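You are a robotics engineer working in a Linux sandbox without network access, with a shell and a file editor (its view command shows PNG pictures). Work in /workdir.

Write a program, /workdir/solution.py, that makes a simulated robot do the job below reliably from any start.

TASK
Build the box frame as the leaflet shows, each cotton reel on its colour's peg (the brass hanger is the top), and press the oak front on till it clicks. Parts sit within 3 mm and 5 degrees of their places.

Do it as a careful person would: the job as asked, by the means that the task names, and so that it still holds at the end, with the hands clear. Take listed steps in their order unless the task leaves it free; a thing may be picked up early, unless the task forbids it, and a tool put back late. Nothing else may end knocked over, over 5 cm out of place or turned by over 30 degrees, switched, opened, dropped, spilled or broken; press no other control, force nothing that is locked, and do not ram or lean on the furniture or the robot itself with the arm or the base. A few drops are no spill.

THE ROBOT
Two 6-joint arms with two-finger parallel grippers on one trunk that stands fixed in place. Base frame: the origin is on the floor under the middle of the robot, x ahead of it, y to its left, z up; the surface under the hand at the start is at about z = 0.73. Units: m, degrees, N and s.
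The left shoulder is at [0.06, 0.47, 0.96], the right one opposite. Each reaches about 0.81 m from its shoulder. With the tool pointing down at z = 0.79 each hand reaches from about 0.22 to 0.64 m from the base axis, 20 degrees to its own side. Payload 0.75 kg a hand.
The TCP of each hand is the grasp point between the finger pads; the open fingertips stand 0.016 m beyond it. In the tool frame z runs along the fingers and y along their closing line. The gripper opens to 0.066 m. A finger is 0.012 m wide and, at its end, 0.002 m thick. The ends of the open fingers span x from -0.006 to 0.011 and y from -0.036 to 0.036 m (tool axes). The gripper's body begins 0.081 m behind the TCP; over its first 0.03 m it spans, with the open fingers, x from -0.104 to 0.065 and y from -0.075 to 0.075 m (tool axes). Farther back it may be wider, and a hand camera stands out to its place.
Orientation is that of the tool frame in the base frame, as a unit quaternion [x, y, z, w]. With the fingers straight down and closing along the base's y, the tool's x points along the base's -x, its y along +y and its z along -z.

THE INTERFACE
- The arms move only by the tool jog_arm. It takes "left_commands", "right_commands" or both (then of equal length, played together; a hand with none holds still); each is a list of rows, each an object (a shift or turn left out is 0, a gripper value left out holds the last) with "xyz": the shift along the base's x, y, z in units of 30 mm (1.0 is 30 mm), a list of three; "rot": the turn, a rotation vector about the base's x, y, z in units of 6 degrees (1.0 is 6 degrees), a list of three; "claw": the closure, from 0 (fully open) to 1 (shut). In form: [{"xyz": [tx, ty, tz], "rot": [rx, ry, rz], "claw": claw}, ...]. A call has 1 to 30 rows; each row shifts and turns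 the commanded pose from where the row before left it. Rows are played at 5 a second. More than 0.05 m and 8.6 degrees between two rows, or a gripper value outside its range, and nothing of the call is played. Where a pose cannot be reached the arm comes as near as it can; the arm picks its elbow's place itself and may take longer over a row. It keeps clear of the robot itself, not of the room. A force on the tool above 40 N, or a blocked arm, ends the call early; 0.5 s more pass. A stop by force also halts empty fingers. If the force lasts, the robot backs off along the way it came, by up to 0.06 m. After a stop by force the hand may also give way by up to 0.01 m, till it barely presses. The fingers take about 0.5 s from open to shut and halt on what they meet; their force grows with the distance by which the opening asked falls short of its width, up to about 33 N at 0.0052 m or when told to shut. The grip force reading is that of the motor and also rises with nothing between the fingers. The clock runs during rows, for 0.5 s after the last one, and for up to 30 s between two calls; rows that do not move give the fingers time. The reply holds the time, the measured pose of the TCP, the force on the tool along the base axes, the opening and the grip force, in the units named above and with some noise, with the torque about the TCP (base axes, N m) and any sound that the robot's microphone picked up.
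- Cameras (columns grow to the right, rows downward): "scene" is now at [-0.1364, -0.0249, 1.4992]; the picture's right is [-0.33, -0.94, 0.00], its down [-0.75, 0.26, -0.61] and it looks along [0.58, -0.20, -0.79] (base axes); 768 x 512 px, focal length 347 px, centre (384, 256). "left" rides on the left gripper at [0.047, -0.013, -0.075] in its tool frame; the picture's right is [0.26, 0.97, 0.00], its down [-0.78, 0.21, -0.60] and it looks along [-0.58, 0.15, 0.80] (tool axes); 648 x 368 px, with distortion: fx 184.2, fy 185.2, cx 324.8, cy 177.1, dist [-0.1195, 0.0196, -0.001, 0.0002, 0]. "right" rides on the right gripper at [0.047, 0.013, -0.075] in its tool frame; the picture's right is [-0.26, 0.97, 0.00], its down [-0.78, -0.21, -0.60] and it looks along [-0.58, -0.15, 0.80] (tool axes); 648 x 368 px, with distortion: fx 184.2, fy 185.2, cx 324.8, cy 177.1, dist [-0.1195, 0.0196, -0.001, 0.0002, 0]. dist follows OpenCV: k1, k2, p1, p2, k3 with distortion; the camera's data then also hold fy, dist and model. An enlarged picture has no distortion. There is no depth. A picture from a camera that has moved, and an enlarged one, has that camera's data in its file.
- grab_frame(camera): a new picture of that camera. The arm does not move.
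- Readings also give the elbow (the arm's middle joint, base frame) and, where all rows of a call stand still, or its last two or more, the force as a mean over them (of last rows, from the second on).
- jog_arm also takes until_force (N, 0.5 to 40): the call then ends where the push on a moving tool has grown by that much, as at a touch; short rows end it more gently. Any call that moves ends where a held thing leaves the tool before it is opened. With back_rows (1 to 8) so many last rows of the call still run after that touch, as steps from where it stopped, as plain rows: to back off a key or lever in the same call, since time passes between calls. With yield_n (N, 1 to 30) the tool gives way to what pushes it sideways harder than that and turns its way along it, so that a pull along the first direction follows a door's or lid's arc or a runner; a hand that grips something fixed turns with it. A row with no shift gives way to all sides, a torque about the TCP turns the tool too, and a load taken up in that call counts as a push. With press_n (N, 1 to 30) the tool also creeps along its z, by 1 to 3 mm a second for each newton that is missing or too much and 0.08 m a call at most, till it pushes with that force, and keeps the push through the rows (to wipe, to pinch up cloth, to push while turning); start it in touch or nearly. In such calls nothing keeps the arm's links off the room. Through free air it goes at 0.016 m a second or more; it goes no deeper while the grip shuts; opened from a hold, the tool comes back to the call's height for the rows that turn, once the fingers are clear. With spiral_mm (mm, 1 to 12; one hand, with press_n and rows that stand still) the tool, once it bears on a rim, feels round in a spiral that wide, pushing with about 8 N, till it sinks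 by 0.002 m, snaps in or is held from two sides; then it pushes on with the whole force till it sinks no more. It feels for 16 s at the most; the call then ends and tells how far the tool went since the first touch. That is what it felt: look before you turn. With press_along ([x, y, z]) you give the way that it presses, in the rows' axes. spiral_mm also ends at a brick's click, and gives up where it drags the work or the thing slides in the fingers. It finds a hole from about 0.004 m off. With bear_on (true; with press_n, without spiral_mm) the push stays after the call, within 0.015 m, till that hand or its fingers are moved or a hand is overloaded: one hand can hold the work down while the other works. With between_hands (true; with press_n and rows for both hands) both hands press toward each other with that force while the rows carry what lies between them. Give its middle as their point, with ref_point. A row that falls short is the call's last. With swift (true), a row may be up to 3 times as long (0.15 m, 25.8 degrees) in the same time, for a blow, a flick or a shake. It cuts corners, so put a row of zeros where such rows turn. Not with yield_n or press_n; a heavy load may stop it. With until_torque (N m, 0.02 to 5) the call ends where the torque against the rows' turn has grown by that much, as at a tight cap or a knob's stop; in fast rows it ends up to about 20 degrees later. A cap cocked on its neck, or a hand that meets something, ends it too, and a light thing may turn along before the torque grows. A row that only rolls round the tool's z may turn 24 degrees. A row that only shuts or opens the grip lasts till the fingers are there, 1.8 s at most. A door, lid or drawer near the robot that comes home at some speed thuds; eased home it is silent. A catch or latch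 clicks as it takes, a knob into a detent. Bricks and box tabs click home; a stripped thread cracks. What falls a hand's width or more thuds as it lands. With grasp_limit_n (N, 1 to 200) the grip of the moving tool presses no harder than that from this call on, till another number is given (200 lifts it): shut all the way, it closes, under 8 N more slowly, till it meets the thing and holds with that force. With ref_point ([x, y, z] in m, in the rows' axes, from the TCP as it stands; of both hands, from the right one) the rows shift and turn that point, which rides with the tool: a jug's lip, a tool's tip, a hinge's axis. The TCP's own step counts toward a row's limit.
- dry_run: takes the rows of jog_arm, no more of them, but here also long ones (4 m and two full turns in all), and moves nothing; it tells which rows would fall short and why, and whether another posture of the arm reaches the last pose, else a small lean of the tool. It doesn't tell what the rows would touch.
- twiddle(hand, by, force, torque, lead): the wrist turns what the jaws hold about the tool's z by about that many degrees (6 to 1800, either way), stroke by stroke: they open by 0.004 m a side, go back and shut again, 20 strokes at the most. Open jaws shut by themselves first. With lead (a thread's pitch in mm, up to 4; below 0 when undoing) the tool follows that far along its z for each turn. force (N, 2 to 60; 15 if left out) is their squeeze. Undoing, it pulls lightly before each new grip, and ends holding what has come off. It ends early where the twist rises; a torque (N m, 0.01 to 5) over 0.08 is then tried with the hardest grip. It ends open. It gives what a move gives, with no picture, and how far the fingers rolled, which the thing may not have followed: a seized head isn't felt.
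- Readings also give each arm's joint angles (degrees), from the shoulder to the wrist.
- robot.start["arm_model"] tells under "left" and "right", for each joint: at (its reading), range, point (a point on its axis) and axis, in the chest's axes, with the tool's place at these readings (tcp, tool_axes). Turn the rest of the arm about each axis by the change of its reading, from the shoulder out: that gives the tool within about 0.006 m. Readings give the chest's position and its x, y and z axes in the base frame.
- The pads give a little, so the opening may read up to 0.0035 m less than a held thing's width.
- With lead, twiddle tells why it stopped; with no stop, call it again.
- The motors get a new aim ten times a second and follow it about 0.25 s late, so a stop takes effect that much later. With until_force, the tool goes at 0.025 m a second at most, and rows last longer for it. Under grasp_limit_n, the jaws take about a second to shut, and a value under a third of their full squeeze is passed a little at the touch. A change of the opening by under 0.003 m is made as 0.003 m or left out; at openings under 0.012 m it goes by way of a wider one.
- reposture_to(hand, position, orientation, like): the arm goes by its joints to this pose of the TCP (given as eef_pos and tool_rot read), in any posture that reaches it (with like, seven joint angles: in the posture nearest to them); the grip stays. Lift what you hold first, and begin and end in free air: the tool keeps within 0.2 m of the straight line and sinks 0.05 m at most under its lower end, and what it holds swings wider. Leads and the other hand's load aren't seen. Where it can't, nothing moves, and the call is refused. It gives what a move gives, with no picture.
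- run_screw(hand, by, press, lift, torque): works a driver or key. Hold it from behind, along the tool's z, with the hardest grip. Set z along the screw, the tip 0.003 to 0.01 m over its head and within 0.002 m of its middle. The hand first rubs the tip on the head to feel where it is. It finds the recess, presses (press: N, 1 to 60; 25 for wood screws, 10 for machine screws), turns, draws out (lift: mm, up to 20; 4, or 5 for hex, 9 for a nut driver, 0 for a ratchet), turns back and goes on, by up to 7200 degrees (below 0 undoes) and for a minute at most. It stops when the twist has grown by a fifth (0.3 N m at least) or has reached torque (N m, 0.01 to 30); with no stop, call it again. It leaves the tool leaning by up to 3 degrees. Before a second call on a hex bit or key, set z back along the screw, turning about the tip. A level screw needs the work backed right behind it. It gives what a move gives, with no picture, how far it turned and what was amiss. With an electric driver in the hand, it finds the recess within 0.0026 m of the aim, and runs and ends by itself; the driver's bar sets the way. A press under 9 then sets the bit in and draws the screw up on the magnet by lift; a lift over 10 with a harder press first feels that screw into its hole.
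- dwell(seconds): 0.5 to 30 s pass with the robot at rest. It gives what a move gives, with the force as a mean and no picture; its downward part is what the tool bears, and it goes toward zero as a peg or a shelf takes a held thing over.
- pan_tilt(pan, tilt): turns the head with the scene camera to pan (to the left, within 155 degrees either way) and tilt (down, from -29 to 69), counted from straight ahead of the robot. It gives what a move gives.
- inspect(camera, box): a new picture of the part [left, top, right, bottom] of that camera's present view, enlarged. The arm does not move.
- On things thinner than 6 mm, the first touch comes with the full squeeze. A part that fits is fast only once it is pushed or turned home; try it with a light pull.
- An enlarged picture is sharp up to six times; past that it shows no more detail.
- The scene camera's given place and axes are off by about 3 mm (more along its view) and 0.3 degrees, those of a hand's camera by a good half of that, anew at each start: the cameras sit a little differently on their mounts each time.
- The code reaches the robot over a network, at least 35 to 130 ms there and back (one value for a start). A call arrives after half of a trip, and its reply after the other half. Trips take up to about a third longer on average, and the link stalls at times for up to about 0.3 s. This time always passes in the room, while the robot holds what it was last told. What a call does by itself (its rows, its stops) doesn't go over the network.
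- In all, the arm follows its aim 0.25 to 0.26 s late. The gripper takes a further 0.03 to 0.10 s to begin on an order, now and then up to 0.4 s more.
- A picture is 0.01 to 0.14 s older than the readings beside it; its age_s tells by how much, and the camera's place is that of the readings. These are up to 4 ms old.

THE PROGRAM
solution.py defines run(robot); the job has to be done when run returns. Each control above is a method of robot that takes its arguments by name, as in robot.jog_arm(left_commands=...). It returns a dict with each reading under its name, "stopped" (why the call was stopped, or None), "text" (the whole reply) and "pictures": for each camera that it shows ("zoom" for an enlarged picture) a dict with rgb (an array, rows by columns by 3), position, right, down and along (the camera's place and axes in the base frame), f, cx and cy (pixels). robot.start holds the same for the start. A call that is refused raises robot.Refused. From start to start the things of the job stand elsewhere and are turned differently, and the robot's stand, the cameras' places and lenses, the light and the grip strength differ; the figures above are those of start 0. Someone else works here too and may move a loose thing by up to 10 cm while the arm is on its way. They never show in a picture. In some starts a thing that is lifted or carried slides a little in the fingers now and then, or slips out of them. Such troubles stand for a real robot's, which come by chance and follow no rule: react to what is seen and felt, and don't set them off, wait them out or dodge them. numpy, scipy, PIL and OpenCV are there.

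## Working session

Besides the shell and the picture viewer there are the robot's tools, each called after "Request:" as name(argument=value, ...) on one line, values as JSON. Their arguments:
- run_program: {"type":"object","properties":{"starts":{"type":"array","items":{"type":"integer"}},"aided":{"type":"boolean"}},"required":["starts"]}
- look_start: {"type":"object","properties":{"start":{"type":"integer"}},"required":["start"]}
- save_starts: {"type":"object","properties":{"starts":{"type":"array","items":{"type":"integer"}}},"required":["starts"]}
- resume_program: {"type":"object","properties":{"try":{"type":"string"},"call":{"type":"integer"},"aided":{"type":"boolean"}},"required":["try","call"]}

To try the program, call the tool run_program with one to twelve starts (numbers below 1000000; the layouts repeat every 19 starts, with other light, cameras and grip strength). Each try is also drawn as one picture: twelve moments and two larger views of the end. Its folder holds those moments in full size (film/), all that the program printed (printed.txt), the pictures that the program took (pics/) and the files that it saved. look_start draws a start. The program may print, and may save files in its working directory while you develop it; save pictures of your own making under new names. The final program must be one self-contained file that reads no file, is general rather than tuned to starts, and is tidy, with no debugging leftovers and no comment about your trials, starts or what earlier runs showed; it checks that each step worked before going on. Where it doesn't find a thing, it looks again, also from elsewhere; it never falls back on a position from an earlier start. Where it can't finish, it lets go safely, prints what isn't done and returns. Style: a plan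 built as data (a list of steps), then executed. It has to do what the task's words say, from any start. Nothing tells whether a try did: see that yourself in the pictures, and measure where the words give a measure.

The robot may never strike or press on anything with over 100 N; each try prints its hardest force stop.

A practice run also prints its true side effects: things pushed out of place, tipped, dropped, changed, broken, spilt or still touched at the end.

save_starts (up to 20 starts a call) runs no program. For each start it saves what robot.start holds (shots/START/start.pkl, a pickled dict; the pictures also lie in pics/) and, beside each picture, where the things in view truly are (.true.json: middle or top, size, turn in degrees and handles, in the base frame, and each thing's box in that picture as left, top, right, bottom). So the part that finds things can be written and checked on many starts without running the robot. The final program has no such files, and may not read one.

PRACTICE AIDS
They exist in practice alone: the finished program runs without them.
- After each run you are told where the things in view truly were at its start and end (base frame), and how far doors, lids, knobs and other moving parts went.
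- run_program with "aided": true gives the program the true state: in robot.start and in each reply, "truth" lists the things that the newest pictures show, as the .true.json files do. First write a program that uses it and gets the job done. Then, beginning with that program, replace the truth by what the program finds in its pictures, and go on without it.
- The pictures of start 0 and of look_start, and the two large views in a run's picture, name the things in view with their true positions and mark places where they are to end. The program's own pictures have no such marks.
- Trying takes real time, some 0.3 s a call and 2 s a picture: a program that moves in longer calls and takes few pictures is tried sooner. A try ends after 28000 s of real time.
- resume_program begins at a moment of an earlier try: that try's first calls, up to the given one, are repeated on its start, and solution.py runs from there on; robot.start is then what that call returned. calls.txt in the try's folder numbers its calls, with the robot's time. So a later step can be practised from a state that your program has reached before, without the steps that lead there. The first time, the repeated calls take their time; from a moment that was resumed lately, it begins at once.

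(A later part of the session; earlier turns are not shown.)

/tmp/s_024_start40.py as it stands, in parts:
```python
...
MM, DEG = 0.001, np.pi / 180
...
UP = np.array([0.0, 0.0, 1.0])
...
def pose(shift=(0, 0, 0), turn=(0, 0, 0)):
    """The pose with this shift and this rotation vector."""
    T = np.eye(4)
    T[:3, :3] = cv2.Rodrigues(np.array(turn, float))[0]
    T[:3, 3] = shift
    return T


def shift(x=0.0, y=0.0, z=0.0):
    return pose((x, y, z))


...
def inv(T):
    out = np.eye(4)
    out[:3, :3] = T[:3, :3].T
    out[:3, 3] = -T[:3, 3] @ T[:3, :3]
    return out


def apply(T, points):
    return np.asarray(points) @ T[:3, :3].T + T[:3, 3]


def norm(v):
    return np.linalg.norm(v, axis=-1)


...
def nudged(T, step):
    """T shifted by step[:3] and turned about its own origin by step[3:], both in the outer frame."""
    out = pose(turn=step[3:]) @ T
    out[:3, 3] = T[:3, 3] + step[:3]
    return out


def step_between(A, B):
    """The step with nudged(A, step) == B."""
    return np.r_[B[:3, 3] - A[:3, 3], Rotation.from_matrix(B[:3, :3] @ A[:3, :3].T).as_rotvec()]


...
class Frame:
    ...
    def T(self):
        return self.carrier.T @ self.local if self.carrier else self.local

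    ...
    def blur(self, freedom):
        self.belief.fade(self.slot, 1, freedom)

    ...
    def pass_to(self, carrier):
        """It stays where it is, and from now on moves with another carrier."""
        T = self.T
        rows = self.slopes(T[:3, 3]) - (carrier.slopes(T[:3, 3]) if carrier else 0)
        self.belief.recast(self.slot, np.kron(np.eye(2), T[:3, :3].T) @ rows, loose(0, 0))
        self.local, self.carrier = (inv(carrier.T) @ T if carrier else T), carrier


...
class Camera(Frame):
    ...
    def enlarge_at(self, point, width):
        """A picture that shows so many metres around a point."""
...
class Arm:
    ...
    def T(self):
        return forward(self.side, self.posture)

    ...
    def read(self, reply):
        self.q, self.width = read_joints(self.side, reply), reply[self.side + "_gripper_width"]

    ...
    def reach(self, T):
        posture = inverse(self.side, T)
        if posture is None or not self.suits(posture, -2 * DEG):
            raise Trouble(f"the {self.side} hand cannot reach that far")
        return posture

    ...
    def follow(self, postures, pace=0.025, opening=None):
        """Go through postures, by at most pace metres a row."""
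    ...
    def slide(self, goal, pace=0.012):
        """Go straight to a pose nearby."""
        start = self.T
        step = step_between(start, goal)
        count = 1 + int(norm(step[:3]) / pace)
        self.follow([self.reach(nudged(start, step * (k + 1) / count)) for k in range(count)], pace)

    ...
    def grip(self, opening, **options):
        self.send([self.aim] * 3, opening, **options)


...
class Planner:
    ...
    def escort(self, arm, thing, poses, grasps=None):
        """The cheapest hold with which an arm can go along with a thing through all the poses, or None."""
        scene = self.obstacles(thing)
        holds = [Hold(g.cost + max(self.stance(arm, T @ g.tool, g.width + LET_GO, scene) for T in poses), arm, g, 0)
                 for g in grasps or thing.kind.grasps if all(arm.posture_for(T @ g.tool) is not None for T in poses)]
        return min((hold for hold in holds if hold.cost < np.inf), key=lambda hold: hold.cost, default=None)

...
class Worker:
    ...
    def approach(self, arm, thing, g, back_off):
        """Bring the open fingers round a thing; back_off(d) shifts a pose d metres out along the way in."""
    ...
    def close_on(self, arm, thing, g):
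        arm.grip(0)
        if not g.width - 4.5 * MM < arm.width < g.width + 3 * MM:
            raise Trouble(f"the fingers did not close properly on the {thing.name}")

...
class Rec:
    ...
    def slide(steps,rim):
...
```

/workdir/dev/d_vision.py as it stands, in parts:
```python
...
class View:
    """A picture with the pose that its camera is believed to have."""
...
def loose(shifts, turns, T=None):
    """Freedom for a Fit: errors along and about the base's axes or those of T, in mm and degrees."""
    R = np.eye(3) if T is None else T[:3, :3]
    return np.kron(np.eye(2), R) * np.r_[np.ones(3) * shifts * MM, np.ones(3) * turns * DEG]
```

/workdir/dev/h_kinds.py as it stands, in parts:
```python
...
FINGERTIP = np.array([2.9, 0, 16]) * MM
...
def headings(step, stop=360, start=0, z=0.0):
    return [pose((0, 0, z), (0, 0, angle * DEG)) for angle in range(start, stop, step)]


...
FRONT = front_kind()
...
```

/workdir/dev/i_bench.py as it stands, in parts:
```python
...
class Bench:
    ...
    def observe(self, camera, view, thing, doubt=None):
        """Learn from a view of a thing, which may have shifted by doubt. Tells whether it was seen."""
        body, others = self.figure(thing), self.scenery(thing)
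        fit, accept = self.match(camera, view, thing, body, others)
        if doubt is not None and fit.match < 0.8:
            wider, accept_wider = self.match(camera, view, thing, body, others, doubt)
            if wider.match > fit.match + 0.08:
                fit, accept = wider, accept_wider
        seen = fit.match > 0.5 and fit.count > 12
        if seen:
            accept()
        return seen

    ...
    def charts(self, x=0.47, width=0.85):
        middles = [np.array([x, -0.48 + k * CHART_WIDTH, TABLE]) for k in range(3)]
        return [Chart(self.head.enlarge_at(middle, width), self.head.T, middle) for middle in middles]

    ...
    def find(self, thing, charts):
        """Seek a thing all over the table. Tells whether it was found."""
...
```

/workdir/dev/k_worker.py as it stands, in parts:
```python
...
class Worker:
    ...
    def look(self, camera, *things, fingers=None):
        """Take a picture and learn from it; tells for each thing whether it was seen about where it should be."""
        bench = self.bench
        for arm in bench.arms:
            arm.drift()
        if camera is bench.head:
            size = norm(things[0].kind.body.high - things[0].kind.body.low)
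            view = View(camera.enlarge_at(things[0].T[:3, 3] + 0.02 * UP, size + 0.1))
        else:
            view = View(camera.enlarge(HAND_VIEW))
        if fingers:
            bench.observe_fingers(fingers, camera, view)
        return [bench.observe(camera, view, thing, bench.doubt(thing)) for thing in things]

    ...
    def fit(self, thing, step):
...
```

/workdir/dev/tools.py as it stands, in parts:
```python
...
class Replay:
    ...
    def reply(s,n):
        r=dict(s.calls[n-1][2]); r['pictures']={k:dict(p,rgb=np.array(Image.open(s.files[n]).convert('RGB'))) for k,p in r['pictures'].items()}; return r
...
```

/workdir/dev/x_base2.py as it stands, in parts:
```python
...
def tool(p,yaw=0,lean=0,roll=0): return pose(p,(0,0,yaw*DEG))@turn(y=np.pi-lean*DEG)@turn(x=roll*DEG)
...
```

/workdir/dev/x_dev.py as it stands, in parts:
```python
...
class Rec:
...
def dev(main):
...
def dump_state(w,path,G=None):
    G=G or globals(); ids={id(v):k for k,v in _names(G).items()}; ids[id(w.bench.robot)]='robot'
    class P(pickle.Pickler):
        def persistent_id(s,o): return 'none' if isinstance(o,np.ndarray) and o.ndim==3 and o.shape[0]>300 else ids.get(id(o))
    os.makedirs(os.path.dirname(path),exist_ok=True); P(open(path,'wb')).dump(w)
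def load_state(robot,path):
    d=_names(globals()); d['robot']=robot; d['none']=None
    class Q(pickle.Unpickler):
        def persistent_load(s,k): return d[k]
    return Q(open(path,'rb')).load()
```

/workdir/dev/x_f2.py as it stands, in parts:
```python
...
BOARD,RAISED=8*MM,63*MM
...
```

```bash
cd /workdir && cat dev/x_dev.py dev/x_main.py dev/x_f2.py dev/build.py dev/tools.py dev/sim.py; cat /tmp/t.py /tmp/sv.py; ls runs
```

```text
# ================= development only
import pickle,time,os
np.set_printoptions(precision=1,suppress=True,linewidth=220)
U=np.array([1e3]*3+[1/DEG]*3)
LOG=[]; DRAW=True
def log(*a): LOG.append(f'[{len(REC.calls)}] '+' '.join(str(x) for x in a))
class Rec:
    def __init__(s,robot): s.r=robot; s.start=robot.start; s.Refused=robot.Refused; s.calls=[]; s.truth=robot.start.get('truth')
    def __getattr__(s,name):
        def f(**kw):
            r=getattr(s.r,name)(**kw); s.calls.append((name,kw,{**r,'pictures':{k:{a:b for a,b in p.items() if a!='rgb'} for k,p in r['pictures'].items()}}))
            s.truth=r.get('truth') or s.truth
            for l in r['text'].split('\n'):
                if not l.startswith(('t:','left_','right_','chest','head','left j','right j','stops so')) and name=='jog_arm': log('  >',l[:200])
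            return r
        return f
    def save(s):
        pickle.dump((s.start,s.calls),open('rec.pkl','wb')); open('log.txt','w').write('\n'.join(LOG)+'\n')
def overlay(view,fit):
    if not hasattr(view,'im'): view.im=np.clip(view.rgb,0,255).astype('u1')[...,::-1].copy(); view.n=len(REC.calls)
    if hasattr(fit,'good') and len(fit.good)==len(fit.edges.at):
        for p,g in zip(np.rint(fit.edges.at).astype(int),fit.good): view.im[p[1],p[0]]=(0,255,0) if g else (255,0,255)
    os.makedirs('ov',exist_ok=True); cv2.imwrite(f'ov/{view.n:04d}.jpg',view.im,[1,92,cv2.IMWRITE_JPEG_SAMPLING_FACTOR,cv2.IMWRITE_JPEG_SAMPLING_FACTOR_444])
_match=Bench.match
def match(self,camera,view,frame,body,others,doubt=None):
    T=frame.T; fit,acc=_match(self,camera,view,frame,body,others,doubt)
    log('   fit',camera.name,getattr(frame,'name','fingers'),'wide' if doubt is not None else '',f'{fit.match:.2f} n{fit.count:.0f}',step_between(T,fit.T)*U); k=len(LOG)-1
    if DRAW and doubt is None: overlay(view,fit)
    def a():
        LOG[k]+=' *'; acc()
    return fit,a
Bench.match=match
def dev(main):
    def run(robot):
        global REC
        REC=Rec(robot); t0=time.time()
        try: main(REC)
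        except Exception as e:
            import traceback; print('EXC',type(e).__name__,str(e)[:160],' '.join(f'{x.name}:{x.lineno}' for x in traceback.extract_tb(e.__traceback__)[1:]))
        finally: REC.save(); print('calls',len(REC.calls),'real',round(time.time()-t0),'cpu',round(time.process_time()))
    return run
def gs(h): 
    G=h.grasp.tool; return f"{h.arm.side} c{h.cost:.1f} tip{apply(G,FINGERTIP)*1e3} lean{np.arcsin(G[2,0])/DEG:.0f} cam{np.arctan2(G[1,0],G[0,0])/DEG:.0f}"
def wrap(cls,name,after=None,before=None):
    f=getattr(cls,name)
    def g(self,*a,**k):
        if before: before(self,*a,**k)
        r=f(self,*a,**k)
        if after: after(self,r,*a,**k)
        return r
    setattr(cls,name,g)
wrap(Planner,'transfer',lambda s,r,t,*a:log('PLAN',t.name,gs(r[0]),'|',None if r[1] is None else (r[1][:3,3]*1e3,round(yaw_of(r[1])/DEG)),'|',gs(r[2])))
wrap(Arm,'settle',lambda s,r,g,*a,**k:log('  settled',step_between(g,s.T)*U))
wrap(Arm,'grip',lambda s,r,o,**k:log('  grip',s.side,round(o*1e3,1),s.width))
wrap(Worker,'lower',lambda s,r,arm,g,*a:log('  LOWER',round(r*1e3,1),step_between(g,arm.T)*U,s.bench.reply[arm.side+'_force']))
def _names(G):
    d={'C:'+k:v for k,v in G.items() if isinstance(v,type) and v.__module__==G['Arm'].__module__}
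    d.update({'K:'+k:v for k,v in G.items() if isinstance(v,(G['Kind'],G['Body']))}); d.update({'P:'+s.name:s.kind for s in G['PLAN'] if 'reel' in s.name}); return d
def dump_state(w,path,G=None):
    G=G or globals(); ids={id(v):k for k,v in _names(G).items()}; ids[id(w.bench.robot)]='robot'
    class P(pickle.Pickler):
        def persistent_id(s,o): return 'none' if isinstance(o,np.ndarray) and o.ndim==3 and o.shape[0]>300 else ids.get(id(o))
    os.makedirs(os.path.dirname(path),exist_ok=True); P(open(path,'wb')).dump(w)
def load_state(robot,path):
    d=_names(globals()); d['robot']=robot; d['none']=None
    class Q(pickle.Unpickler):
        def persistent_load(s,k): return d[k]
    return Q(open(path,'rb')).load()
RESUME=None
def main(robot):
    if RESUME: w=load_state(robot,RESUME); b=w.bench
    else:
        w=Worker(robot); b=w.bench; w.survey(PLAN); w.calibrate(b.left,b.rack); w.rest(b.left); w.calibrate(b.right,b.back)
    for step in PLAN[:-1]:
        t=[t for t in b.things if t.name==step.name][0]
        if t.carrier is b.back: continue
        dump_state(w,f'state/{len(REC.calls)}.pkl'); w.fit(t,step)
    w.rest(*b.arms); w.look(b.head,b.back); dump_state(w,f'state/{len(REC.calls)}.pkl')
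run=dev(main)
RESUME='/workdir/runs/022_start40/state/492.pkl'
BOARD,RAISED=8*MM,63*MM
def between(poses,pitch=0.03):
    out=poses[:1]
    for a,b in zip(poses,poses[1:]):
        step=step_between(a,b); n=1+int((norm(step[:3])+0.12*norm(step[3:]))/pitch)
        out+=[nudged(a,step*(k+1)/n) for k in range(n)]
    return out
def drawn(axes,way,height):
    half=np.abs(axes[:3,0])@FRONT.body.high
    rise=np.clip(BOARD-way*height/(2*half),0,min(BOARD,height))
    return axes@pose((-half-way,0,rise),(0,-np.arcsin((height-rise)/(2*half)),0))@shift(half)@inv(axes)
def main(robot):
    w=load_state(robot,RESUME); b=w.bench; P=w.planner; arm=b.right; fr=b.things[-1]; back=b.back; TIP=shift(*FINGERTIP)
    def hold_of(t,g): return nudged(g.tool@TIP,step_between(g.tool@TIP,inv(t.local)@TIP)*[1,1,0,0,0,1])@inv(TIP)
    def tow(t,g,goals,pace=0.008):
        G=hold_of(t,g); arm.follow([arm.reach(T@G) for T in goals],pace); t.blur(loose((2,2,1),(.5,.5,1))); ok=w.look(b.head,*dict.fromkeys([t,back]))
        print(all(ok),'err',step_between(goals[-1],t.T)*U,'slip',step_between(g.tool@TIP,inv(t.local)@TIP)*U,arm.width,b.reply['right_force'],'back',back.T[:2,3]*1e3)
    def seize(t,poses,grasps=None):
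        h=P.escort(arm,t,poses,grasps); g=h.grasp; print(gs(h))
        w.approach(arm,t,g,lambda T,d:shift(z=d)@T); w.close_on(arm,t,g); t.pass_to(arm); t.blur(loose((1,1,0.1),(.1,.1,.5))); return g
    def leave(t,g):
        arm.grip(g.width+0.012); t.pass_to(None); arm.slide(shift(z=.05)@arm.T); t.blur(loose(1,.5)); w.look(b.head,t)
    b.find(fr,b.charts()); w.look(b.head,fr)
    axes=max(headings(90),key=lambda A:(back.T@A)[1,0])
    B=pose((0.42,-0.17,TABLE),(0,0,yaw_of(back.T))); half=np.abs(axes[:3,0])@FRONT.body.high
    twin=min(headings(180),key=lambda A:abs(step_between(fr.T,back.T@A)[5]))
    path=between([fr.T,B@drawn(axes,2*half+0.025,0)@twin]); g=seize(fr,path); tow(fr,g,path); tow(fr,g,path[-1:]); leave(fr,g)
    riders=[t for t in b.things if t.carrier is back]
    gr=[g._replace(tool=t.local@g.tool) for t in riders[-2:] for g in t.kind.grasps if g.cost<1]
    for t in riders: t.known=False
    path=between([back.T,B]); h=P.escort(arm,back,path,gr)
    for t in riders: t.known=True
    P.escort,e=(lambda *a:h),P.escort; g=seize(back,path); P.escort=e; tow(back,g,path); leave(back,g); del P.escort
    dump_state(w,f'state/{len(REC.calls)}.pkl')
    way=-(inv(back.T@axes)@fr.T)[0,3]; F=lambda way,h:back.T@drawn(axes,way,h)@twin
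    g=seize(fr,[fr.T,F(way,RAISED),F(0,RAISED),F(0,BOARD)],[g for g in fr.kind.grasps if (inv(axes)@twin@g.tool)[0,3]>.07])
    tow(fr,g,[F(way,0)]); tow(fr,g,[F(way,h) for h in np.linspace(0,RAISED,4)[1:]],0.006); tow(fr,g,[F(way,RAISED)])
    for x in (0.21,0.15,0.1,0.08,0.04,0.02,0.005,-0.003): print(x,end=' '); tow(fr,g,[F(x,RAISED)],0.006)
    for h in (0.04,0.024,0.021,0.014,0.008): print(h,end=' '); tow(fr,g,[F(-0.001,h)],0.004)
    leave(fr,g); print('rel',step_between(shift(z=BOARD)@twin,inv(back.T)@fr.T)*U)
    dump_state(w,f'state/{len(REC.calls)}.pkl')
run=dev(main)
#!/usr/bin/env python3
import sys,glob
fs=sorted(glob.glob('/workdir/dev/[a-w]_*.py'))+['/workdir/dev/'+f for f in sys.argv[1:]]
s=''.join(open(f).read() for f in fs); compile(s,'solution.py','exec'); open('/workdir/solution.py','w').write(s); print(len(s.splitlines()),'lines')
import sys,pickle,json,glob,os,time
from PIL import Image
for f in sorted(glob.glob('/workdir/dev/[a-w]_*.py')): exec(compile(open(f).read(),f,'exec'))
exec(open('/workdir/dev/par.py').read())
np.set_printoptions(precision=2,suppress=True,linewidth=200)
def load(f):
    f=f[:-4] if f.endswith('.png') else f
    p=json.load(open(f+'.json')); p['rgb']=np.array(Image.open(f+'.png').convert('RGB')); return p
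def draw(view,items,sc=2,crop=None):
    im=cv2.resize(np.clip(view.rgb,0,255).astype('u1'),None,fx=sc,fy=sc,interpolation=cv2.INTER_CUBIC)
    for it in items:
        if isinstance(it,Fit):
            if not hasattr(it,'edges'): continue
            pts,good=it.edges.at,it.good
        elif isinstance(it,Edges): pts,good=it.at,np.full(len(it.at),2)
        else: pts,good=np.atleast_2d(it),np.full(len(np.atleast_2d(it)),2)
        for p,g in zip(pts,good):
            u,v=np.rint((p+0.5)*sc-0.5).astype(int)
            if 0<=u<im.shape[1]-1 and 0<=v<im.shape[0]-1: im[v:v+(2 if sc>1 else 1),u:u+(2 if sc>1 else 1)]=[(255,0,0),(0,255,0),(0,255,255)][int(g)]
    if crop: im=im[int(crop[1]*sc):int(crop[3]*sc),int(crop[0]*sc):int(crop[2]*sc)]
    return im
def sheet(ims,cols,out='/tmp/a.png'):
    h=max(i.shape[0] for i in ims); w=max(i.shape[1] for i in ims); rows=(len(ims)+cols-1)//cols
    M=np.zeros((rows*h,cols*w,3),'u1')
    for k,i in enumerate(ims): M[k//cols*h:k//cols*h+i.shape[0],k%cols*w:k%cols*w+i.shape[1]]=i
    Image.fromarray(M).save(out)
def label(im,t):
    im=np.ascontiguousarray(im); cv2.putText(im,str(t),(3,14),0,0.5,(255,0,255),1); return im
U=np.array([1e3]*3+[1/DEG]*3)
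def rd(r,h): return pose(r[h+'_eef_pos'],Rotation.from_quat(r[h+'_tool_rot']).as_rotvec())
def untint(t): return np.clip(np.exp(t@np.linalg.inv(WEIGH_COLOUR*[2.2,3.4,3.4]))-25,0,255).astype('u1')
def render(view,scene,step=1):
    u,v=np.meshgrid(np.arange(0,view.size[0],step),np.arange(0,view.size[1],step))
    return np.clip(np.exp(cast(view.eye,view.rays(np.stack([u,v],-1).reshape(-1,2)),scene)[1]),0,255).astype('u1').reshape(*u.shape,3)
class End(BaseException): pass
class Replay:
    Refused=type('Refused',(Exception,),{})
    def __init__(s,d,stop=None):
        s.d=glob.glob(f'/workdir/runs/{d}*')[0] if not os.path.isdir(f'/workdir/runs/{d}') else f'/workdir/runs/{d}'; s.start,s.calls=pickle.load(open(s.d+'/rec.pkl','rb')); s.k=0; s.stop=stop or len(s.calls)
        fs=sorted((f for f in glob.glob(s.d+'/pics/*.png') if '/000_' not in f[-16:]),key=lambda f:int(os.path.basename(f).split('_')[0])); s.files=dict(zip([k+1 for k,c in enumerate(s.calls) if c[2]["pictures"]][::-1],fs[::-1]))
    def reply(s,n):
        r=dict(s.calls[n-1][2]); r['pictures']={k:dict(p,rgb=np.array(Image.open(s.files[n]).convert('RGB'))) for k,p in r['pictures'].items()}; return r
    def __getattr__(s,name):
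        def f(**kw):
            if s.k>=s.stop or s.calls[s.k][0]!=name: raise End(f'call {s.k+1} {name}')
            s.k+=1; return s.reply(s.k)
        return f
def replay(d,stop=None,src=None):
    """Run a solution on recorded replies; returns its globals and the locals of the frames where it ended."""
    R=Replay(d,stop); G={'__name__':'sol'}; f=src or R.d+'/solution.py'; exec(compile(open(f).read(),f,'exec'),G); os.makedirs('/tmp/rp',exist_ok=True); os.chdir('/tmp/rp'); L={}
    try: G['run'](R)
    except End as e:
        print('END',e); tb=e.__traceback__
        while tb: L[tb.tb_frame.f_code.co_name]=dict(tb.tb_frame.f_locals); tb=tb.tb_next
    os.chdir('/workdir'); return G,L
if os.path.exists('/tmp/a.png'): os.remove('/tmp/a.png')
def track(run,side):
    """per jog call of one arm: n, t, rows, aim, q, torque, width"""
    R=Replay(run); q=read_joints(side,R.start); A=forward(side,q-np.array([0,.5,.5,0,0,0])*(q[1]+q[2]+q[4]-np.pi)); out=[]
    for n,(name,kw,r) in enumerate(R.calls,1):
        if side+'_eef_pos' not in r: continue
        rows=kw.get(side+'_commands',[])
        for row in rows: A=nudged(A,np.r_[np.array(row.get('xyz',[0,0,0]))*.03,np.array(row.get('rot',[0,0,0]))*6*DEG])
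        q=read_joints(side,r)
        if r['stopped']: A=forward(side,q)
        if rows or name=='dwell': out.append((n,r['t'],len(rows),inverse(side,A,q),q,jacobian(side,q).T@np.r_[r[side+'_force'],np.cross(-HAND*forward(side,q)[:3,2],r[side+'_force'])],r[side+'_gripper_width'],A,r))
    return out
def surveys(): return sorted(glob.glob('/workdir/runs/020_*'))+['/workdir/runs/019_start5']
def survey_charts(d):
    R=Replay(os.path.basename(d)); n=[k+1 for k,c in enumerate(R.calls) if c[0]=='inspect'][:3]
    return [Chart(R.reply(k)['pictures']['zoom'],None,[.47,-.48+j*CHART_WIDTH,TABLE]) for j,k in enumerate(n)], int(d.split('start')[1])%19
def pics_of(run):
    R=Replay(run); return R
def state(run,n):
    global REC
    R=Replay(run); REC=Rec(R); return load_state(REC,f'/workdir/runs/{run}/state/{n}.pkl'),R
def residuals(fit,body,least=6):
    e=fit.edges; off,st=Edges(e.view,body,fit.T,fit.others,6).nearest(5) if 0 else e.nearest(3.5); key=body.ends[e.ids]; out=[]
    for k in np.unique(key,axis=0):
        m=(key==k).all(1)
        if m.sum()<least: continue
        ok=m&(st>0); a,b=body.corners[k]*1e3; sl=e.slopes[m,:3].mean(0)@fit.T[:3,:3]*1e-3
        out.append(f"{a} {b} n{m.sum()} found{ok.sum()/m.sum():.1f} off {np.median(off[ok]) if ok.any() else 0:.2f}px  px/mm {sl}")
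    return out
# kinematic dry run of the logic, no pictures
exec(open('/workdir/dev/tools.py').read()); exec(open('/workdir/dev/x_dev.py').read())
class Kin:
    Refused=Exception
    def __init__(s,i):
        s.start=pickle.load(open(f'/workdir/shots/{i}/start.pkl','rb')); s.T={h:forward(h,read_joints(h,s.start)) for h in SHOULDER}; s.w={h:0.066 for h in SHOULDER}; s.held=0; s.t=0
    def rep(s):
        r=dict(stopped=None,text='',pictures={},t=s.t)
        for h,T in s.T.items():
            q=inverse(h,T); assert q is not None,'reach'
            r.update({h+'_eef_pos':T[:3,3],h+'_tool_rot':Rotation.from_matrix(T[:3,:3]).as_quat(),h+'_joint angles':np.insert(q/DEG*JOINT_SIGN[h],2,0),h+'_gripper_width':s.w[h],h+'_force':[0,0,0]})
        return r
    def jog_arm(s,**kw):
        for h in SHOULDER:
            rows=kw.get(h+'_commands',[]); assert len(rows)<=30; s.t+=len(rows)*.2+.35
            for row in rows:
                d=np.r_[np.array(row['xyz'])*.03,np.array(row['rot'])*6*DEG]; assert norm(d[:3])<.05 and norm(d[3:])<8.6*DEG,d*U
                s.T[h]=nudged(s.T[h],d)
                if 'claw' in row: s.w[h]=0.066*(1-row['claw']) or s.held
        return s.rep()
def layout(i):
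    f=f'/workdir/dev/layouts/{i}.pkl'
    if not os.path.exists(f):
        os.makedirs(os.path.dirname(f),exist_ok=True); R=Kin(i); b=Bench(R); p=R.start['pictures']['scene']; tr=truth(i)
        out={'back':truth_box(tr[0]),'rack':truth_rack(tr)}; out.update({t['name'].replace('cotton ',''):shift(*t['centre']) for t in tr[9:]})
        ch=[Chart(p,None,[0.47,y,TABLE]) for y in (-.48,-.12)]; b.find_wall(ch[0]); out['wall']=b.wall.T; taken=[(BACK.hull,out['back']),(RACK.hull,out['rack'])]
        for n,K,cs in (('oak front',FRONT,ch),('leaflet',LEAFLET,[Chart(p,None,[0.85,y,TABLE]) for y in (-.3,.06)]),('black reel',reel_kind('black'),ch),('white reel',reel_kind('white'),ch)):
            c=[x for c in cs for x in c.candidates(K.pattern or K.body,K.rests,taken,2) if 'reel' not in n or x[1][0,3]<.5 and x[1][1,3]<-.25]; out[n]=max(c,key=lambda x:x[0])[1]
        pickle.dump(out,open(f,'wb'))
    return pickle.load(open(f,'rb'))
def world(i,L=None):
    global REC
    R=Kin(i); REC=Rec(R); w=Worker(REC); b=w.bench; L=L or layout(i); LOG.clear()
    parts=[b.add(s.name,s.kind) for s in PLAN[:18]]
    for t,y in zip(parts[9:17],RACK_SLOTS): t.put(shift(0,y*MM,6*MM+t.kind.body.high[2]),loose(1,1),b.rack)
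    for t in b.things:
        t.known=True
        if t.name in L: t.put(L[t.name],loose(1,1))
    w.look=lambda cam,*ts,**k:[True]*len(ts); co=w.close_on
    def close_on(arm,t,g): R.held=g.width; co(arm,t,g)
    w.close_on=close_on
    return w,b,parts
exec(open('/workdir/dev/sim.py').read())
for i in map(int,sys.argv[1:]):
    w,b,parts=world(i); t0=time.time(); w.rest(*b.arms); w.calibrate(b.left,b.rack); w.rest(b.left); w.calibrate(b.right,b.back)
    try:
        for t,s in zip(parts[:17],PLAN): w.fit(t,s)
    except Trouble as e: print('TROUBLE',t.name,e)
    print(i,len(REC.calls),round(REC.r.t),round(time.time()-t0)); 
    if len(sys.argv)<3: print('\n'.join(l for l in LOG if 'PLAN' in l))
exec(open('/workdir/dev/tools.py').read()); exec(open('/workdir/dev/x_dev.py').read()); DRAW=False
_b=Chart.bears; DIST={}
def bears(self,sw,m):
    r=_b(self,sw,m); points,expected,_=sw; own = norm((expected - tints(np.log(COLOURS[m]))) * [0.6, 1, 1]) < 0.55
    if own.any():
        seen = cv2.remap(self.tints, np.float32(self.project(points[own]))[None], None, 1)[0]; DIST.setdefault(m,[]).append((self.likeness(sw)[0],np.median(seen - expected[own], 0)))
    return r
Chart.bears=bears
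for d in surveys()[int(sys.argv[1])::2]:
    R=Replay(os.path.basename(d)); REC=Rec(R); w=Worker(REC); b=w.bench; i=int(d.split('start')[1])%19; t0=time.time(); DIST.clear()
    R.k=[c[0] for c in R.calls].index('pan_tilt'); w.rest=lambda *a:0; w.survey(PLAN); tr=truth(i); N={t.name:t for t in b.things}
    print(i,f'{time.time()-t0:.0f}s back',step_between(truth_box(tr[0]),b.back.T)[[0,1,5]]*U[[0,1,5]],'rack',step_between(truth_rack(tr),b.rack.T)[[0,1,5]]*U[[0,1,5]],'reels',max(norm(N[t['name'].replace('cotton ','')].T[:3,3]-t['centre']) for t in tr[9:]).round(4),'leaf',b.leaflet.T[:2,3]*1e3,'wall',b.wall.T[1,3].round(3))
    pickle.dump({t.name:t.T for t in b.things if t.known and t.carrier is None},open(f'/workdir/dev/layouts/{i}.pkl','wb'))
    n=[k+1 for k,c in enumerate(R.calls) if c[0]=='inspect'][4]; v=View(R.reply(n)['pictures']['zoom']); Image.fromarray(label(draw(v,[v.project(apply(t.T,t.kind.body.probes)) for t in (b.leaflet,b.wall)],2),i)).resize((460,307),Image.LANCZOS).save(f'/tmp/lf{i}.png')
002_start1
003_start0
004_start0
005_start0
006_start18
006_start3
006_start5
007_start24
007_start3
008_start3
009_start5
010_start5
011_start5
012_start5
013_start24
014_start5
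015_start5
016_start5
017_start5
018_start5
019_start5
020_start20
020_start21
020_start22
020_start27
020_start28
020_start31
020_start32
020_start34
020_start36
020_start38
021_start38
021_start5
022_start39
022_start40
022_start41
022_start46
022_start51
022_start53
022_start55
022_start57
023_start40
024_start40
025_start40
```

```bash
cd /workdir && python3 - <<'E'
import re
def sub(f,a,b,n=1):
    s=open(f).read(); assert a in s,(f,a); open(f,'w').write(s.replace(a,b,n))
sub('dev/i_bench.py','fit.match > 0.5 and fit.count > 12','fit.match > 0.42 and fit.count > 12')
sub('dev/k_worker.py','''            size = norm(things[0].kind.body.high - things[0].kind.body.low)
            view = View(camera.enlarge_at(things[0].T[:3, 3] + 0.02 * UP, size + 0.1))
''','''            corners = np.vstack([apply(thing.T, thing.kind.hull.corners) for thing in things])
            middle = (corners.min(0) + corners.max(0)) / 2
            view = View(camera.enlarge_at(middle, 2 * norm(corners - middle).max() + 0.1))
''')
sub('dev/x_f2.py','BOARD,RAISED=8*MM,63*MM','BOARD,RAISED=10*MM,65*MM')
sub('dev/x_f2.py','    b.find(fr,b.charts())','''    back.local=shift(z=-.002)@back.local
    for t in b.things:
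        if t.carrier is back: t.local=shift(z=.002)@t.local
    w.look(b.head,back); b.find(fr,b.charts())''')
sub('dev/x_f2.py','(0.04,0.024,0.021,0.014,0.008)','(0.04,0.026,0.023,0.016,0.010)')
E
dev/build.py x_dev.py x_f2.py
```

```text
1541 lines
```

Request:
resume_program(try="022_start40", call=492)

```text
start 40: the program ran to its end; ended at 1096 s after 56 calls; force stops 0; side effects: none; picture: runs/026_start40/film.png
truly, at the start (base frame, m): box frame back middle [0.46, -0.077, 0.749], turned 92.0 degrees; long lining strip middle [0.497, 0.111, 0.757], turned -5.0 degrees; long lining strip middle [0.499, 0.147, 0.757], turned -5.0 degrees; short lining strip middle [0.502, 0.183, 0.757], turned -5.0 degrees; short lining strip middle [0.505, 0.219, 0.757], turned -5.0 degrees; long divider middle [0.508, 0.255, 0.752], turned -5.0 degrees; long divider middle [0.511, 0.291, 0.752], turned -5.0 degrees; short divider middle [0.514, 0.327, 0.752], turned -5.0 degrees; short divider middle [0.517, 0.363, 0.752], turned -5.0 degrees; red cotton reel middle [0.417, -0.517, 0.744], turned -123.0 degrees; orange cotton reel middle [0.409, -0.364, 0.744], turned -101.0 degrees; yellow cotton reel middle [0.349, -0.304, 0.744], turned -94.0 degrees; green cotton reel middle [0.357, -0.471, 0.744], turned -117.0 degrees; blue cotton reel middle [0.347, -0.256, 0.744], turned -108.0 degrees; purple cotton reel middle [0.41, -0.26, 0.744], turned -88.0 degrees; pink cotton reel middle [0.419, -0.418, 0.744], turned -82.0 degrees
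truly, at the end (base frame, m): box frame back middle [0.407, -0.162, 0.749], turned 91.0 degrees; long lining strip middle [0.337, -0.164, 0.761], turned -89.0 degrees; long lining strip middle [0.506, -0.161, 0.761], turned -89.0 degrees; short lining strip middle [0.423, -0.261, 0.761], turned -179.0 degrees; short lining strip middle [0.42, -0.063, 0.761], turned -179.0 degrees; long divider middle [0.393, -0.163, 0.766], turned -89.0 degrees; long divider middle [0.448, -0.162, 0.766], turned 91.0 degrees; short divider middle [0.422, -0.195, 0.766], turned 1.0 degrees; short divider middle [0.421, -0.13, 0.766], turned 1.0 degrees; red cotton reel middle [0.368, -0.227, 0.764], turned -125.0 degrees; orange cotton reel middle [0.367, -0.163, 0.764], turned -41.0 degrees; yellow cotton reel middle [0.366, -0.098, 0.764], turned 176.0 degrees; green cotton reel middle [0.423, -0.227, 0.764], turned -118.0 degrees; blue cotton reel middle [0.422, -0.162, 0.764], turned 43.0 degrees; purple cotton reel middle [0.421, -0.097, 0.764], turned 3.0 degrees; pink cotton reel middle [0.478, -0.226, 0.764], turned -51.0 degrees
right c0.0 tip[110.    0.   46.5] lean-0 cam90
True err [ 5.  -1.  -0.4  0.  -0.   1.5] slip [ 0.8  2.  -0.9 -0.1  0.2 -0.6] 0.0238 [14.6, 4.9, -8.0] back [479.8 -74.2]
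True err [ 1.9  0.4 -0.3  0.4  0.   0.1] slip [ 1.   2.5 -0.6  0.   0.1 -0.6] 0.0238 [12.7, 4.7, -10.9] back [479.8 -74.2]
right c0.0 tip[-32.5   0.   34. ] lean-0 cam90
True err [ 4.8 10.5  5.4  0.5 -0.3 -0.8] slip [-1.4  0.2 -0.6 -0.4 -0.6  0.5] 0.0038 [16.5, 15.2, -5.2] back [ 424.8 -159.5]
right c0.2 tip[110.    0.   46.5] lean-0 cam90
True err [ 1.4 -1.4 -0.4 -0.4 -0.2  0. ] slip [ 0.5  1.7 -0.4  0.2 -0.1  0.1] 0.0238 [-14.2, -3.9, -0.9] back [ 426.6 -159.6]
True err [ 1.6 -0.4  1.2  0.4 -0.2 -0.2] slip [ 0.2  1.6 -1.2  0.5  0.5  0. ] 0.0238 [13.6, 3.0, -8.3] back [ 426.7 -159.6]
True err [ 0.8 -0.   1.3  0.5 -0.2  0. ] slip [ 0.2  1.8 -1.1  0.3  0.4  0. ] 0.0238 [14.7, 0.8, -4.8] back [ 426.7 -159.6]
0.21 True err [-1.6 -3.2 -2.4 -1.2 -0.2 -0.4] slip [-0.4  2.3  1.3  0.5 -1.1  0.2] 0.0238 [-12.1, -5.3, 0.7] back [ 426.8 -159.6]
0.15 True err [-1.4  1.5 -1.6 -0.4 -0.3 -0. ] slip [ 0.2  2.1  3.1  0.4 -0.4 -0.1] 0.0238 [-11.4, -6.9, -0.9] back [ 426.8 -159.6]
0.1 True err [-0.2  0.3 -2.8 -1.4 -0.2 -0.4] slip [-1.1  2.6  4.7  0.1 -1.5  0.3] 0.0238 [-13.1, -8.9, -2.1] back [ 426.8 -159.6]
0.08 True err [-0.2 -0.2 -2.8 -1.4 -0.2 -0.1] slip [-0.7  2.6  4.8  0.4 -1.5  0.4] 0.0238 [-12.6, -10.0, -2.0] back [ 426.8 -159.6]
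0.04 EXC Trouble the right arm was stopped: stopped in row 3 (right hand): the held thing left the tool; the commanded pose is now the measured one main:1537 tow:1512 follow:847 advance:836 send:827
calls 56 real 123 cpu 20
```

View /workdir/runs/026_start40/film.png

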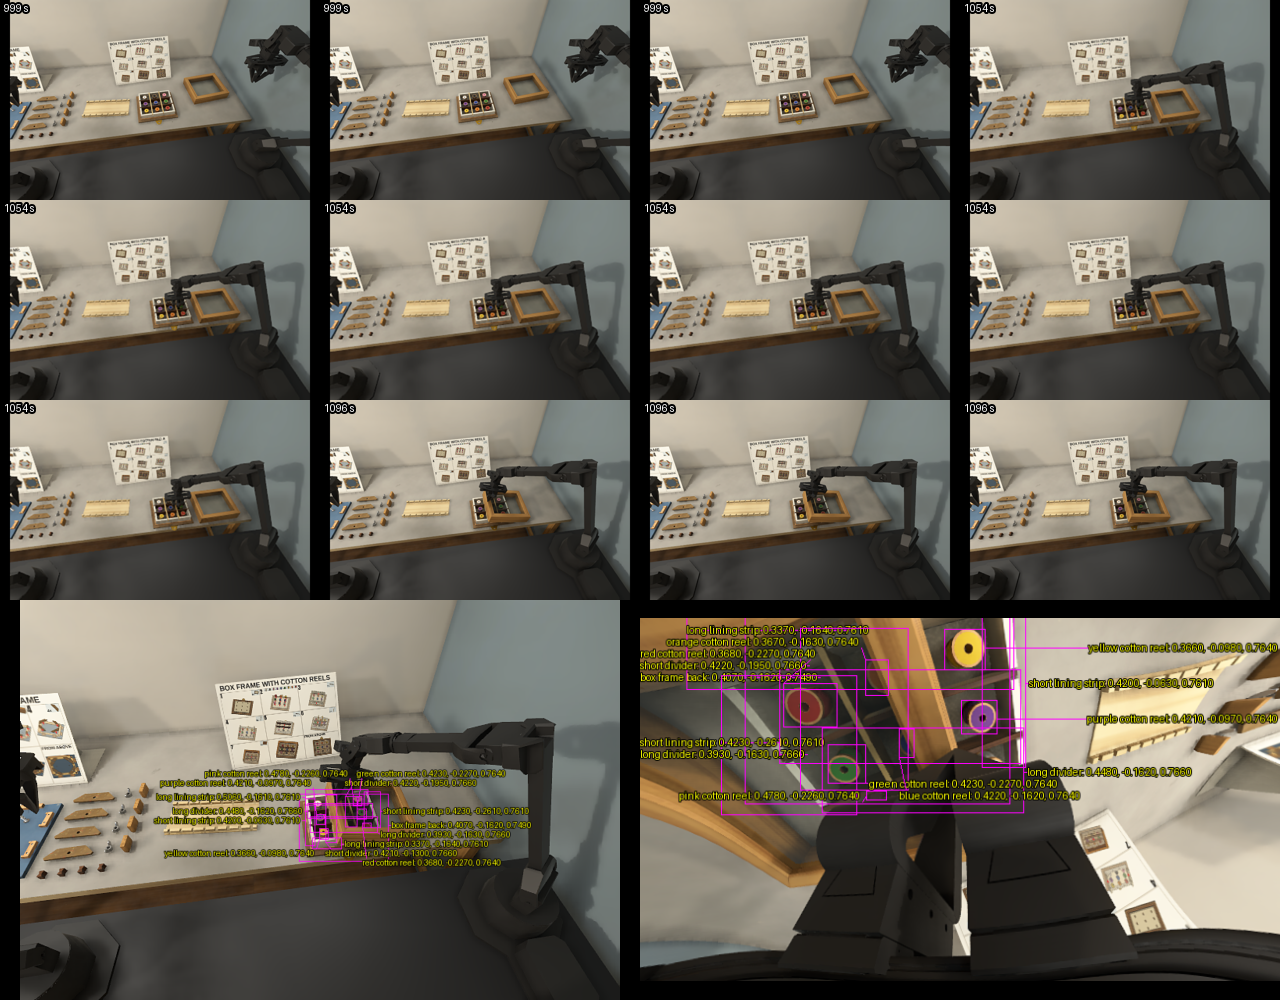

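```bash
cd /workdir && tail -32 runs/026_start40/log.txt; ls runs/026_start40/ov runs/026_start40/state; tail -5 runs/026_start40/calls.txt
```

```text
[30]    fit scene back wide 0.66 n405 [ 0.3  2.4  3.4 -0.  -3.8 -0.5]
[31]   grip right 17.0 0.0167
[33]    fit scene back  0.78 n600 [ 1.7 -0.2 -4.4 -0.1  0.6 -0. ] *
[33]    fit scene back wide 0.78 n596 [ 1.9 -0.3 -4.6 -0.1  0.6 -0. ]
[35]    fit right fingers  0.99 n109 [-0.  0. -0.  0. -0. -0.] *
[35]    fit right oak front  0.84 n232 [ 0.1  0.7  0.3  0.1  0.2 -0.1] *
[36]   settled [-1.2 -0.1 -1.9 -0.1  0.2 -0. ]
[37]    fit right fingers  0.98 n111 [-0.  0. -0. -0. -0. -0.] *
[37]    fit right oak front  0.51 n120 [ 0.   0.2 -0.4  0.1  0.   0.1]
[37]    fit right oak front wide 0.69 n133 [-2.7 -0.  -0.6  0.   0.1  0.2] *
[38]   settled [ 0.6 -0.5  1.3 -0.1 -0.   0.2]
[41]   grip right 0.0 0.0238
[43]    fit scene oak front  0.92 n380 [ 2.6 -0.9 -0.4  0.1 -0.4 -0.2] *
[43]    fit scene back  0.84 n508 [ 0.2 -0.1 -0.3 -0.1 -0.   0. ] *
[45]    fit scene oak front  0.82 n367 [ 0.5  1.4 -0.   0.7 -0.3 -0.1] *
[45]    fit scene back  0.87 n491 [ 0.1 -0.1 -0.2 -0.  -0.  -0. ] *
[47]    fit scene oak front  0.82 n368 [-0.1 -0.  -0.2 -0.   0.2  0.1] *
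[47]    fit scene back  0.86 n486 [ 0.1 -0.1 -0.1 -0.  -0.   0. ] *
[49]    fit scene oak front  0.83 n340 [ 0.2 -1.3  0.2 -1.6 -0.2 -0.1] *
[49]    fit scene back  0.85 n506 [ 0.  -0.  -0.1 -0.  -0.   0. ] *
[51]    fit scene oak front  0.70 n316 [-0.4  0.8 -3.3  0.4  0.3  0.1]
[51]    fit scene oak front wide 0.79 n341 [-0.2  0.5 -3.3  0.7  0.1  0.3] *
[51]    fit scene back  0.83 n465 [ 0.1  0.  -0.2 -0.  -0.  -0. ] *
[53]    fit scene oak front  0.76 n364 [-1.  -0.4  0.4 -1.3  0.4 -0.2] *
[53]    fit scene oak front wide 0.77 n365 [-1.1 -0.3  0.5 -1.3  0.5 -0.2]
[53]    fit scene back  0.78 n396 [-0.   0.  -0.2  0.   0.  -0. ] *
[53]    fit scene back wide 0.78 n400 [-0.1  0.  -0.2  0.   0.  -0.1]
[55]    fit scene oak front  0.73 n354 [ 0.1 -0.2 -0.3  0.1 -0.3 -0.2] *
[55]    fit scene oak front wide 0.73 n354 [ 0.2 -0.2 -0.4  0.1 -0.3 -0.2]
[55]    fit scene back  0.78 n372 [-0.1  0.1 -0.2 -0.  -0.  -0.1] *
[55]    fit scene back wide 0.78 n370 [-0.2  0.1 -0.1 -0.   0.  -0.1]
[56]   > stopped in row 3 (right hand): the held thing left the tool; the commanded pose is now the measured one
runs/026_start40/ov:
0001.jpg
0004.jpg
0005.jpg
0007.jpg
0009.jpg
0015.jpg
0017.jpg
0020.jpg
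0022.jpg
0024.jpg
0030.jpg
0033.jpg
0035.jpg
0037.jpg
0043.jpg
0045.jpg
0047.jpg
0049.jpg
0051.jpg
0053.jpg
0055.jpg

runs/026_start40/state:
33.pkl
544 1088.8 s jog_arm
545 1088.9 s inspect
546 1092.4 s jog_arm
547 1092.5 s inspect
548 1096.0 s jog_arm
```

```bash
cd /workdir && cat > dev/x_f3.py <<'E'
RESUME='/workdir/runs/026_start40/state/33.pkl'
BOARD,RAISED=10*MM,63*MM
def drawn(axes,way,height):
    half=np.abs(axes[:3,0])@FRONT.body.high
    rise=np.clip(BOARD-way*height/(2*half),0,min(BOARD,height))
    return axes@pose((-half-way,0,rise),(0,-np.arcsin((height-rise)/(2*half)),0))@shift(half)@inv(axes)
def main(robot):
    w=load_state(robot,RESUME); b=w.bench; P=w.planner; arm=b.right; fr=b.things[-1]; back=b.back; TIP=shift(*FINGERTIP)
    def hold_of(t,g): return nudged(g.tool@TIP,step_between(g.tool@TIP,inv(t.local)@TIP)*[1,1,0,0,0,1])@inv(TIP)
    def tow(t,g,goals,pace=0.008):
        G=hold_of(t,g); arm.follow([arm.reach(T@G) for T in goals],pace); t.blur(loose((2,2,1),(.5,.5,1))); ok=w.look(b.head,*dict.fromkeys([t,back]))+w.look(arm.camera,t)
        print(ok,'err',step_between(goals[-1],t.T)*U,'slip',step_between(g.tool@TIP,inv(t.local)@TIP)*U,arm.width,b.reply['right_force'],'back',back.T[:2,3]*1e3)
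    def leave(t,g):
        arm.grip(g.width+0.012); t.pass_to(None); arm.slide(shift(z=.05)@arm.T); t.blur(loose(1,.5)); w.look(b.head,t)
    axes=max(headings(90),key=lambda A:(back.T@A)[1,0])
    twin=min(headings(180),key=lambda A:abs(step_between(fr.T,back.T@A)[5]))
    way=-(inv(back.T@axes)@fr.T)[0,3]; F=lambda way,h:back.T@drawn(axes,way,h)@twin
    g=P.escort(arm,fr,[fr.T,F(way,RAISED),F(0,RAISED),F(0,BOARD)],[g for g in fr.kind.grasps if (inv(axes)@twin@g.tool)[0,3]>.07]).grasp
    def seize():
        w.approach(arm,fr,g,lambda T,d:shift(z=d)@T); arm.slide(shift(z=-.003)@arm.T); w.close_on(arm,fr,g); fr.pass_to(arm); fr.blur(loose((1,1,0.1),(.1,.1,.5)))
    seize()
    tow(fr,g,[F(.252,0)]); tow(fr,g,[F(.252,h) for h in np.linspace(0,RAISED,4)[1:]],0.006)
    for x,pace in ((0.18,.02),(0.1,.003),(0.025,.01)):
        print(x); tow(fr,g,[F(x,RAISED)],pace); tow(fr,g,[F(x,.053)],0.004); leave(fr,g); dump_state(w,f'state/{len(REC.calls)}.pkl'); seize(); tow(fr,g,[F(x,RAISED)],.004)
    for x in (0.005,-0.003): print(x,end=' '); tow(fr,g,[F(x,RAISED)],0.006)
    for h in (0.04,0.026,0.023,0.016,0.01): print(h,end=' '); tow(fr,g,[F(-0.001,h)],0.004)
    leave(fr,g); print('rel',step_between(shift(z=BOARD)@twin,inv(back.T)@fr.T)*U)
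    dump_state(w,f'state/{len(REC.calls)}.pkl')
run=dev(main)
E
dev/build.py x_dev.py x_f3.py; sed -n 523,527p runs/026_start40/calls.txt; grep -n "^52[3-7] " runs/026_start40/calls.txt
```

```text
1524 lines
523 1054.5 s jog_arm
524 1056.3 s jog_arm
525 1056.4 s inspect
526 1060.2 s jog_arm
527 1060.3 s inspect
523:523 1054.5 s jog_arm
524:524 1056.3 s jog_arm
525:525 1056.4 s inspect
526:526 1060.2 s jog_arm
527:527 1060.3 s inspect
```

Request:
resume_program(try="026_start40", call=525)

```text
start 40: the program ran to its end; ended at 1190 s after 96 calls; force stops 0; side effects: none; picture: runs/027_start40/film.png
truly, at the start (base frame, m): box frame back middle [0.46, -0.077, 0.749], turned 92.0 degrees; long lining strip middle [0.497, 0.111, 0.757], turned -5.0 degrees; long lining strip middle [0.499, 0.147, 0.757], turned -5.0 degrees; short lining strip middle [0.502, 0.183, 0.757], turned -5.0 degrees; short lining strip middle [0.505, 0.219, 0.757], turned -5.0 degrees; long divider middle [0.508, 0.255, 0.752], turned -5.0 degrees; long divider middle [0.511, 0.291, 0.752], turned -5.0 degrees; short divider middle [0.514, 0.327, 0.752], turned -5.0 degrees; short divider middle [0.517, 0.363, 0.752], turned -5.0 degrees; red cotton reel middle [0.417, -0.517, 0.744], turned -123.0 degrees; orange cotton reel middle [0.409, -0.364, 0.744], turned -101.0 degrees; yellow cotton reel middle [0.349, -0.304, 0.744], turned -94.0 degrees; green cotton reel middle [0.357, -0.471, 0.744], turned -117.0 degrees; blue cotton reel middle [0.347, -0.256, 0.744], turned -108.0 degrees; purple cotton reel middle [0.41, -0.26, 0.744], turned -88.0 degrees; pink cotton reel middle [0.419, -0.418, 0.744], turned -82.0 degrees
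truly, at the end (base frame, m): box frame back middle [0.407, -0.162, 0.749], turned 91.0 degrees; long lining strip middle [0.338, -0.164, 0.761], turned -89.0 degrees; long lining strip middle [0.506, -0.161, 0.761], turned -89.0 degrees; short lining strip middle [0.423, -0.261, 0.761], turned -179.0 degrees; short lining strip middle [0.42, -0.063, 0.761], turned -179.0 degrees; long divider middle [0.393, -0.163, 0.766], turned -89.0 degrees; long divider middle [0.448, -0.162, 0.766], turned 91.0 degrees; short divider middle [0.422, -0.195, 0.766], turned 1.0 degrees; short divider middle [0.421, -0.13, 0.766], turned 1.0 degrees; red cotton reel middle [0.368, -0.227, 0.764], turned -125.0 degrees; orange cotton reel middle [0.367, -0.163, 0.764], turned -41.0 degrees; yellow cotton reel middle [0.366, -0.098, 0.764], turned 176.0 degrees; green cotton reel middle [0.423, -0.227, 0.764], turned -118.0 degrees; blue cotton reel middle [0.422, -0.162, 0.764], turned 43.0 degrees; purple cotton reel middle [0.421, -0.097, 0.764], turned 3.0 degrees; pink cotton reel middle [0.478, -0.226, 0.764], turned -51.0 degrees
  0.5 -0.  -0.1  0.1] slip [-0.2 -0.6 -1.4  0.1 -0.3  0.5] 0.0238 [-11.0, -7.4, 0.1] back [ 426.8 -159.7]
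[np.True_, np.True_, np.True_] err [ 1.4  1.6 -0.7  0.3 -0.5 -0.8] slip [ 0.  -0.2  0.3  0.6  0.1  0.6] 0.0238 [-13.1, -7.2, -0.9] back [ 426.8 -159.7]
[np.True_, np.True_, np.True_] err [-0.5 -0.  -0.8 -0.6 -0.  -0.1] slip [-0.2  1.2 -0.9  0.2 -0.3  0.3] 0.0238 [13.4, 7.3, -7.3] back [ 426.8 -159.8]
0.1
[np.True_, np.True_, np.True_] err [-2.1 -5.8 -0.6 -0.5 -0.1 -0.3] slip [-0.2  0.3 -1.1  0.6 -0.1  0.4] 0.0238 [-13.8, -9.0, -1.7] back [ 426.9 -159.8]
[np.True_, np.True_, np.True_] err [-0.9  1.   0.6  0.5 -0.2 -0.5] slip [-0.7  0.2 -1.8  0.8  0.4  0.2] 0.0238 [-13.3, -9.4, -2.1] back [ 426.9 -159.8]
[np.True_, np.True_, np.True_] err [-2.4  0.6  1.2  0.  -0.1 -0.3] slip [-0.6 -1.2 -2.5  0.2 -0.   0.5] 0.0238 [11.8, 9.6, -7.6] back [ 426.9 -159.8]
0.025
[np.True_, np.True_, np.True_] err [ 0.7 -5.1 -0.1 -0.   0.  -0.2] slip [ 0.2 -1.  -1.5  0.4 -0.   0.2] 0.0238 [-13.4, -14.3, -2.8] back [ 426.9 -159.8]
[np.True_, np.True_, np.True_] err [-0.7 -1.2  1.2 -0.1 -0.   0.2] slip [ 0.8 -1.1  0.4 -0.1 -0.1  0. ] 0.0238 [-14.4, -15.2, -1.3] back [ 426.9 -159.7]
[np.True_, np.True_, np.True_] err [-1.2 -2.9 -0.3 -0.8 -0.   0.3] slip [ 0.4 -0.2 -1.6  0.3 -0.4  0.2] 0.0238 [16.1, 14.4, -6.2] back [ 426.9 -159.7]
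0.005 [np.True_, np.True_, np.True_] err [-1.6 -3.   2.8 -0.3  0.3 -0.5] slip [-0.3 -1.4 -2.8 -0.2 -0.5  0.1] 0.0238 [-13.6, -13.8, -3.0] back [ 426.9 -159.7]
-0.003 [np.True_, np.True_, np.True_] err [-1.1 -0.3  3.5 -0.1  0.2 -0.1] slip [-0.2 -1.3 -3.  -0.3 -0.2  0.2] 0.0238 [-15.2, -15.4, -2.5] back [ 426.9 -159.7]
0.04 [np.True_, np.True_, np.True_] err [-3.1  2.   5.4 -0.4  0.5 -0.2] slip [-0.2 -3.  -3.1 -0.4 -0.5  0.3] 0.0238 [-15.7, -16.8, -3.7] back [ 426.9 -159.7]
0.026 [np.True_, np.True_, np.True_] err [-2.3  0.4  3.7 -0.4  0.7 -0.2] slip [ 0.  -2.2 -2.1 -0.9 -0.7  0.4] 0.0238 [-17.3, -15.7, -0.3] back [ 427.  -159.8]
0.023 [np.True_, np.True_, np.True_] err [-2.1 -0.2  3.  -0.8  1.2 -0.4] slip [ 0.1 -1.6 -1.6 -1.  -0.9  0.4] 0.0238 [-17.6, -15.3, 0.1] back [ 427.  -159.8]
0.016 [np.True_, np.True_, np.True_] err [-2.5 -0.6  4.4 -0.7  1.1 -0.3] slip [-1.  -2.2 -4.7 -0.6 -0.4  0.6] 0.0238 [-20.2, -18.5, -0.2] back [ 427.1 -159.8]
0.01 [np.True_, np.True_, np.True_] err [-1.7 -0.   4.  -0.5  1.1 -0.2] slip [ 0.  -1.9 -3.  -1.2 -0.5  0.8] 0.0238 [-19.9, -18.7, 0.5] back [ 427.1 -159.8]
rel [ 1.2  1.1  3.9  0.2  0.5 -0.2]
calls 96 real 308 cpu 42
```

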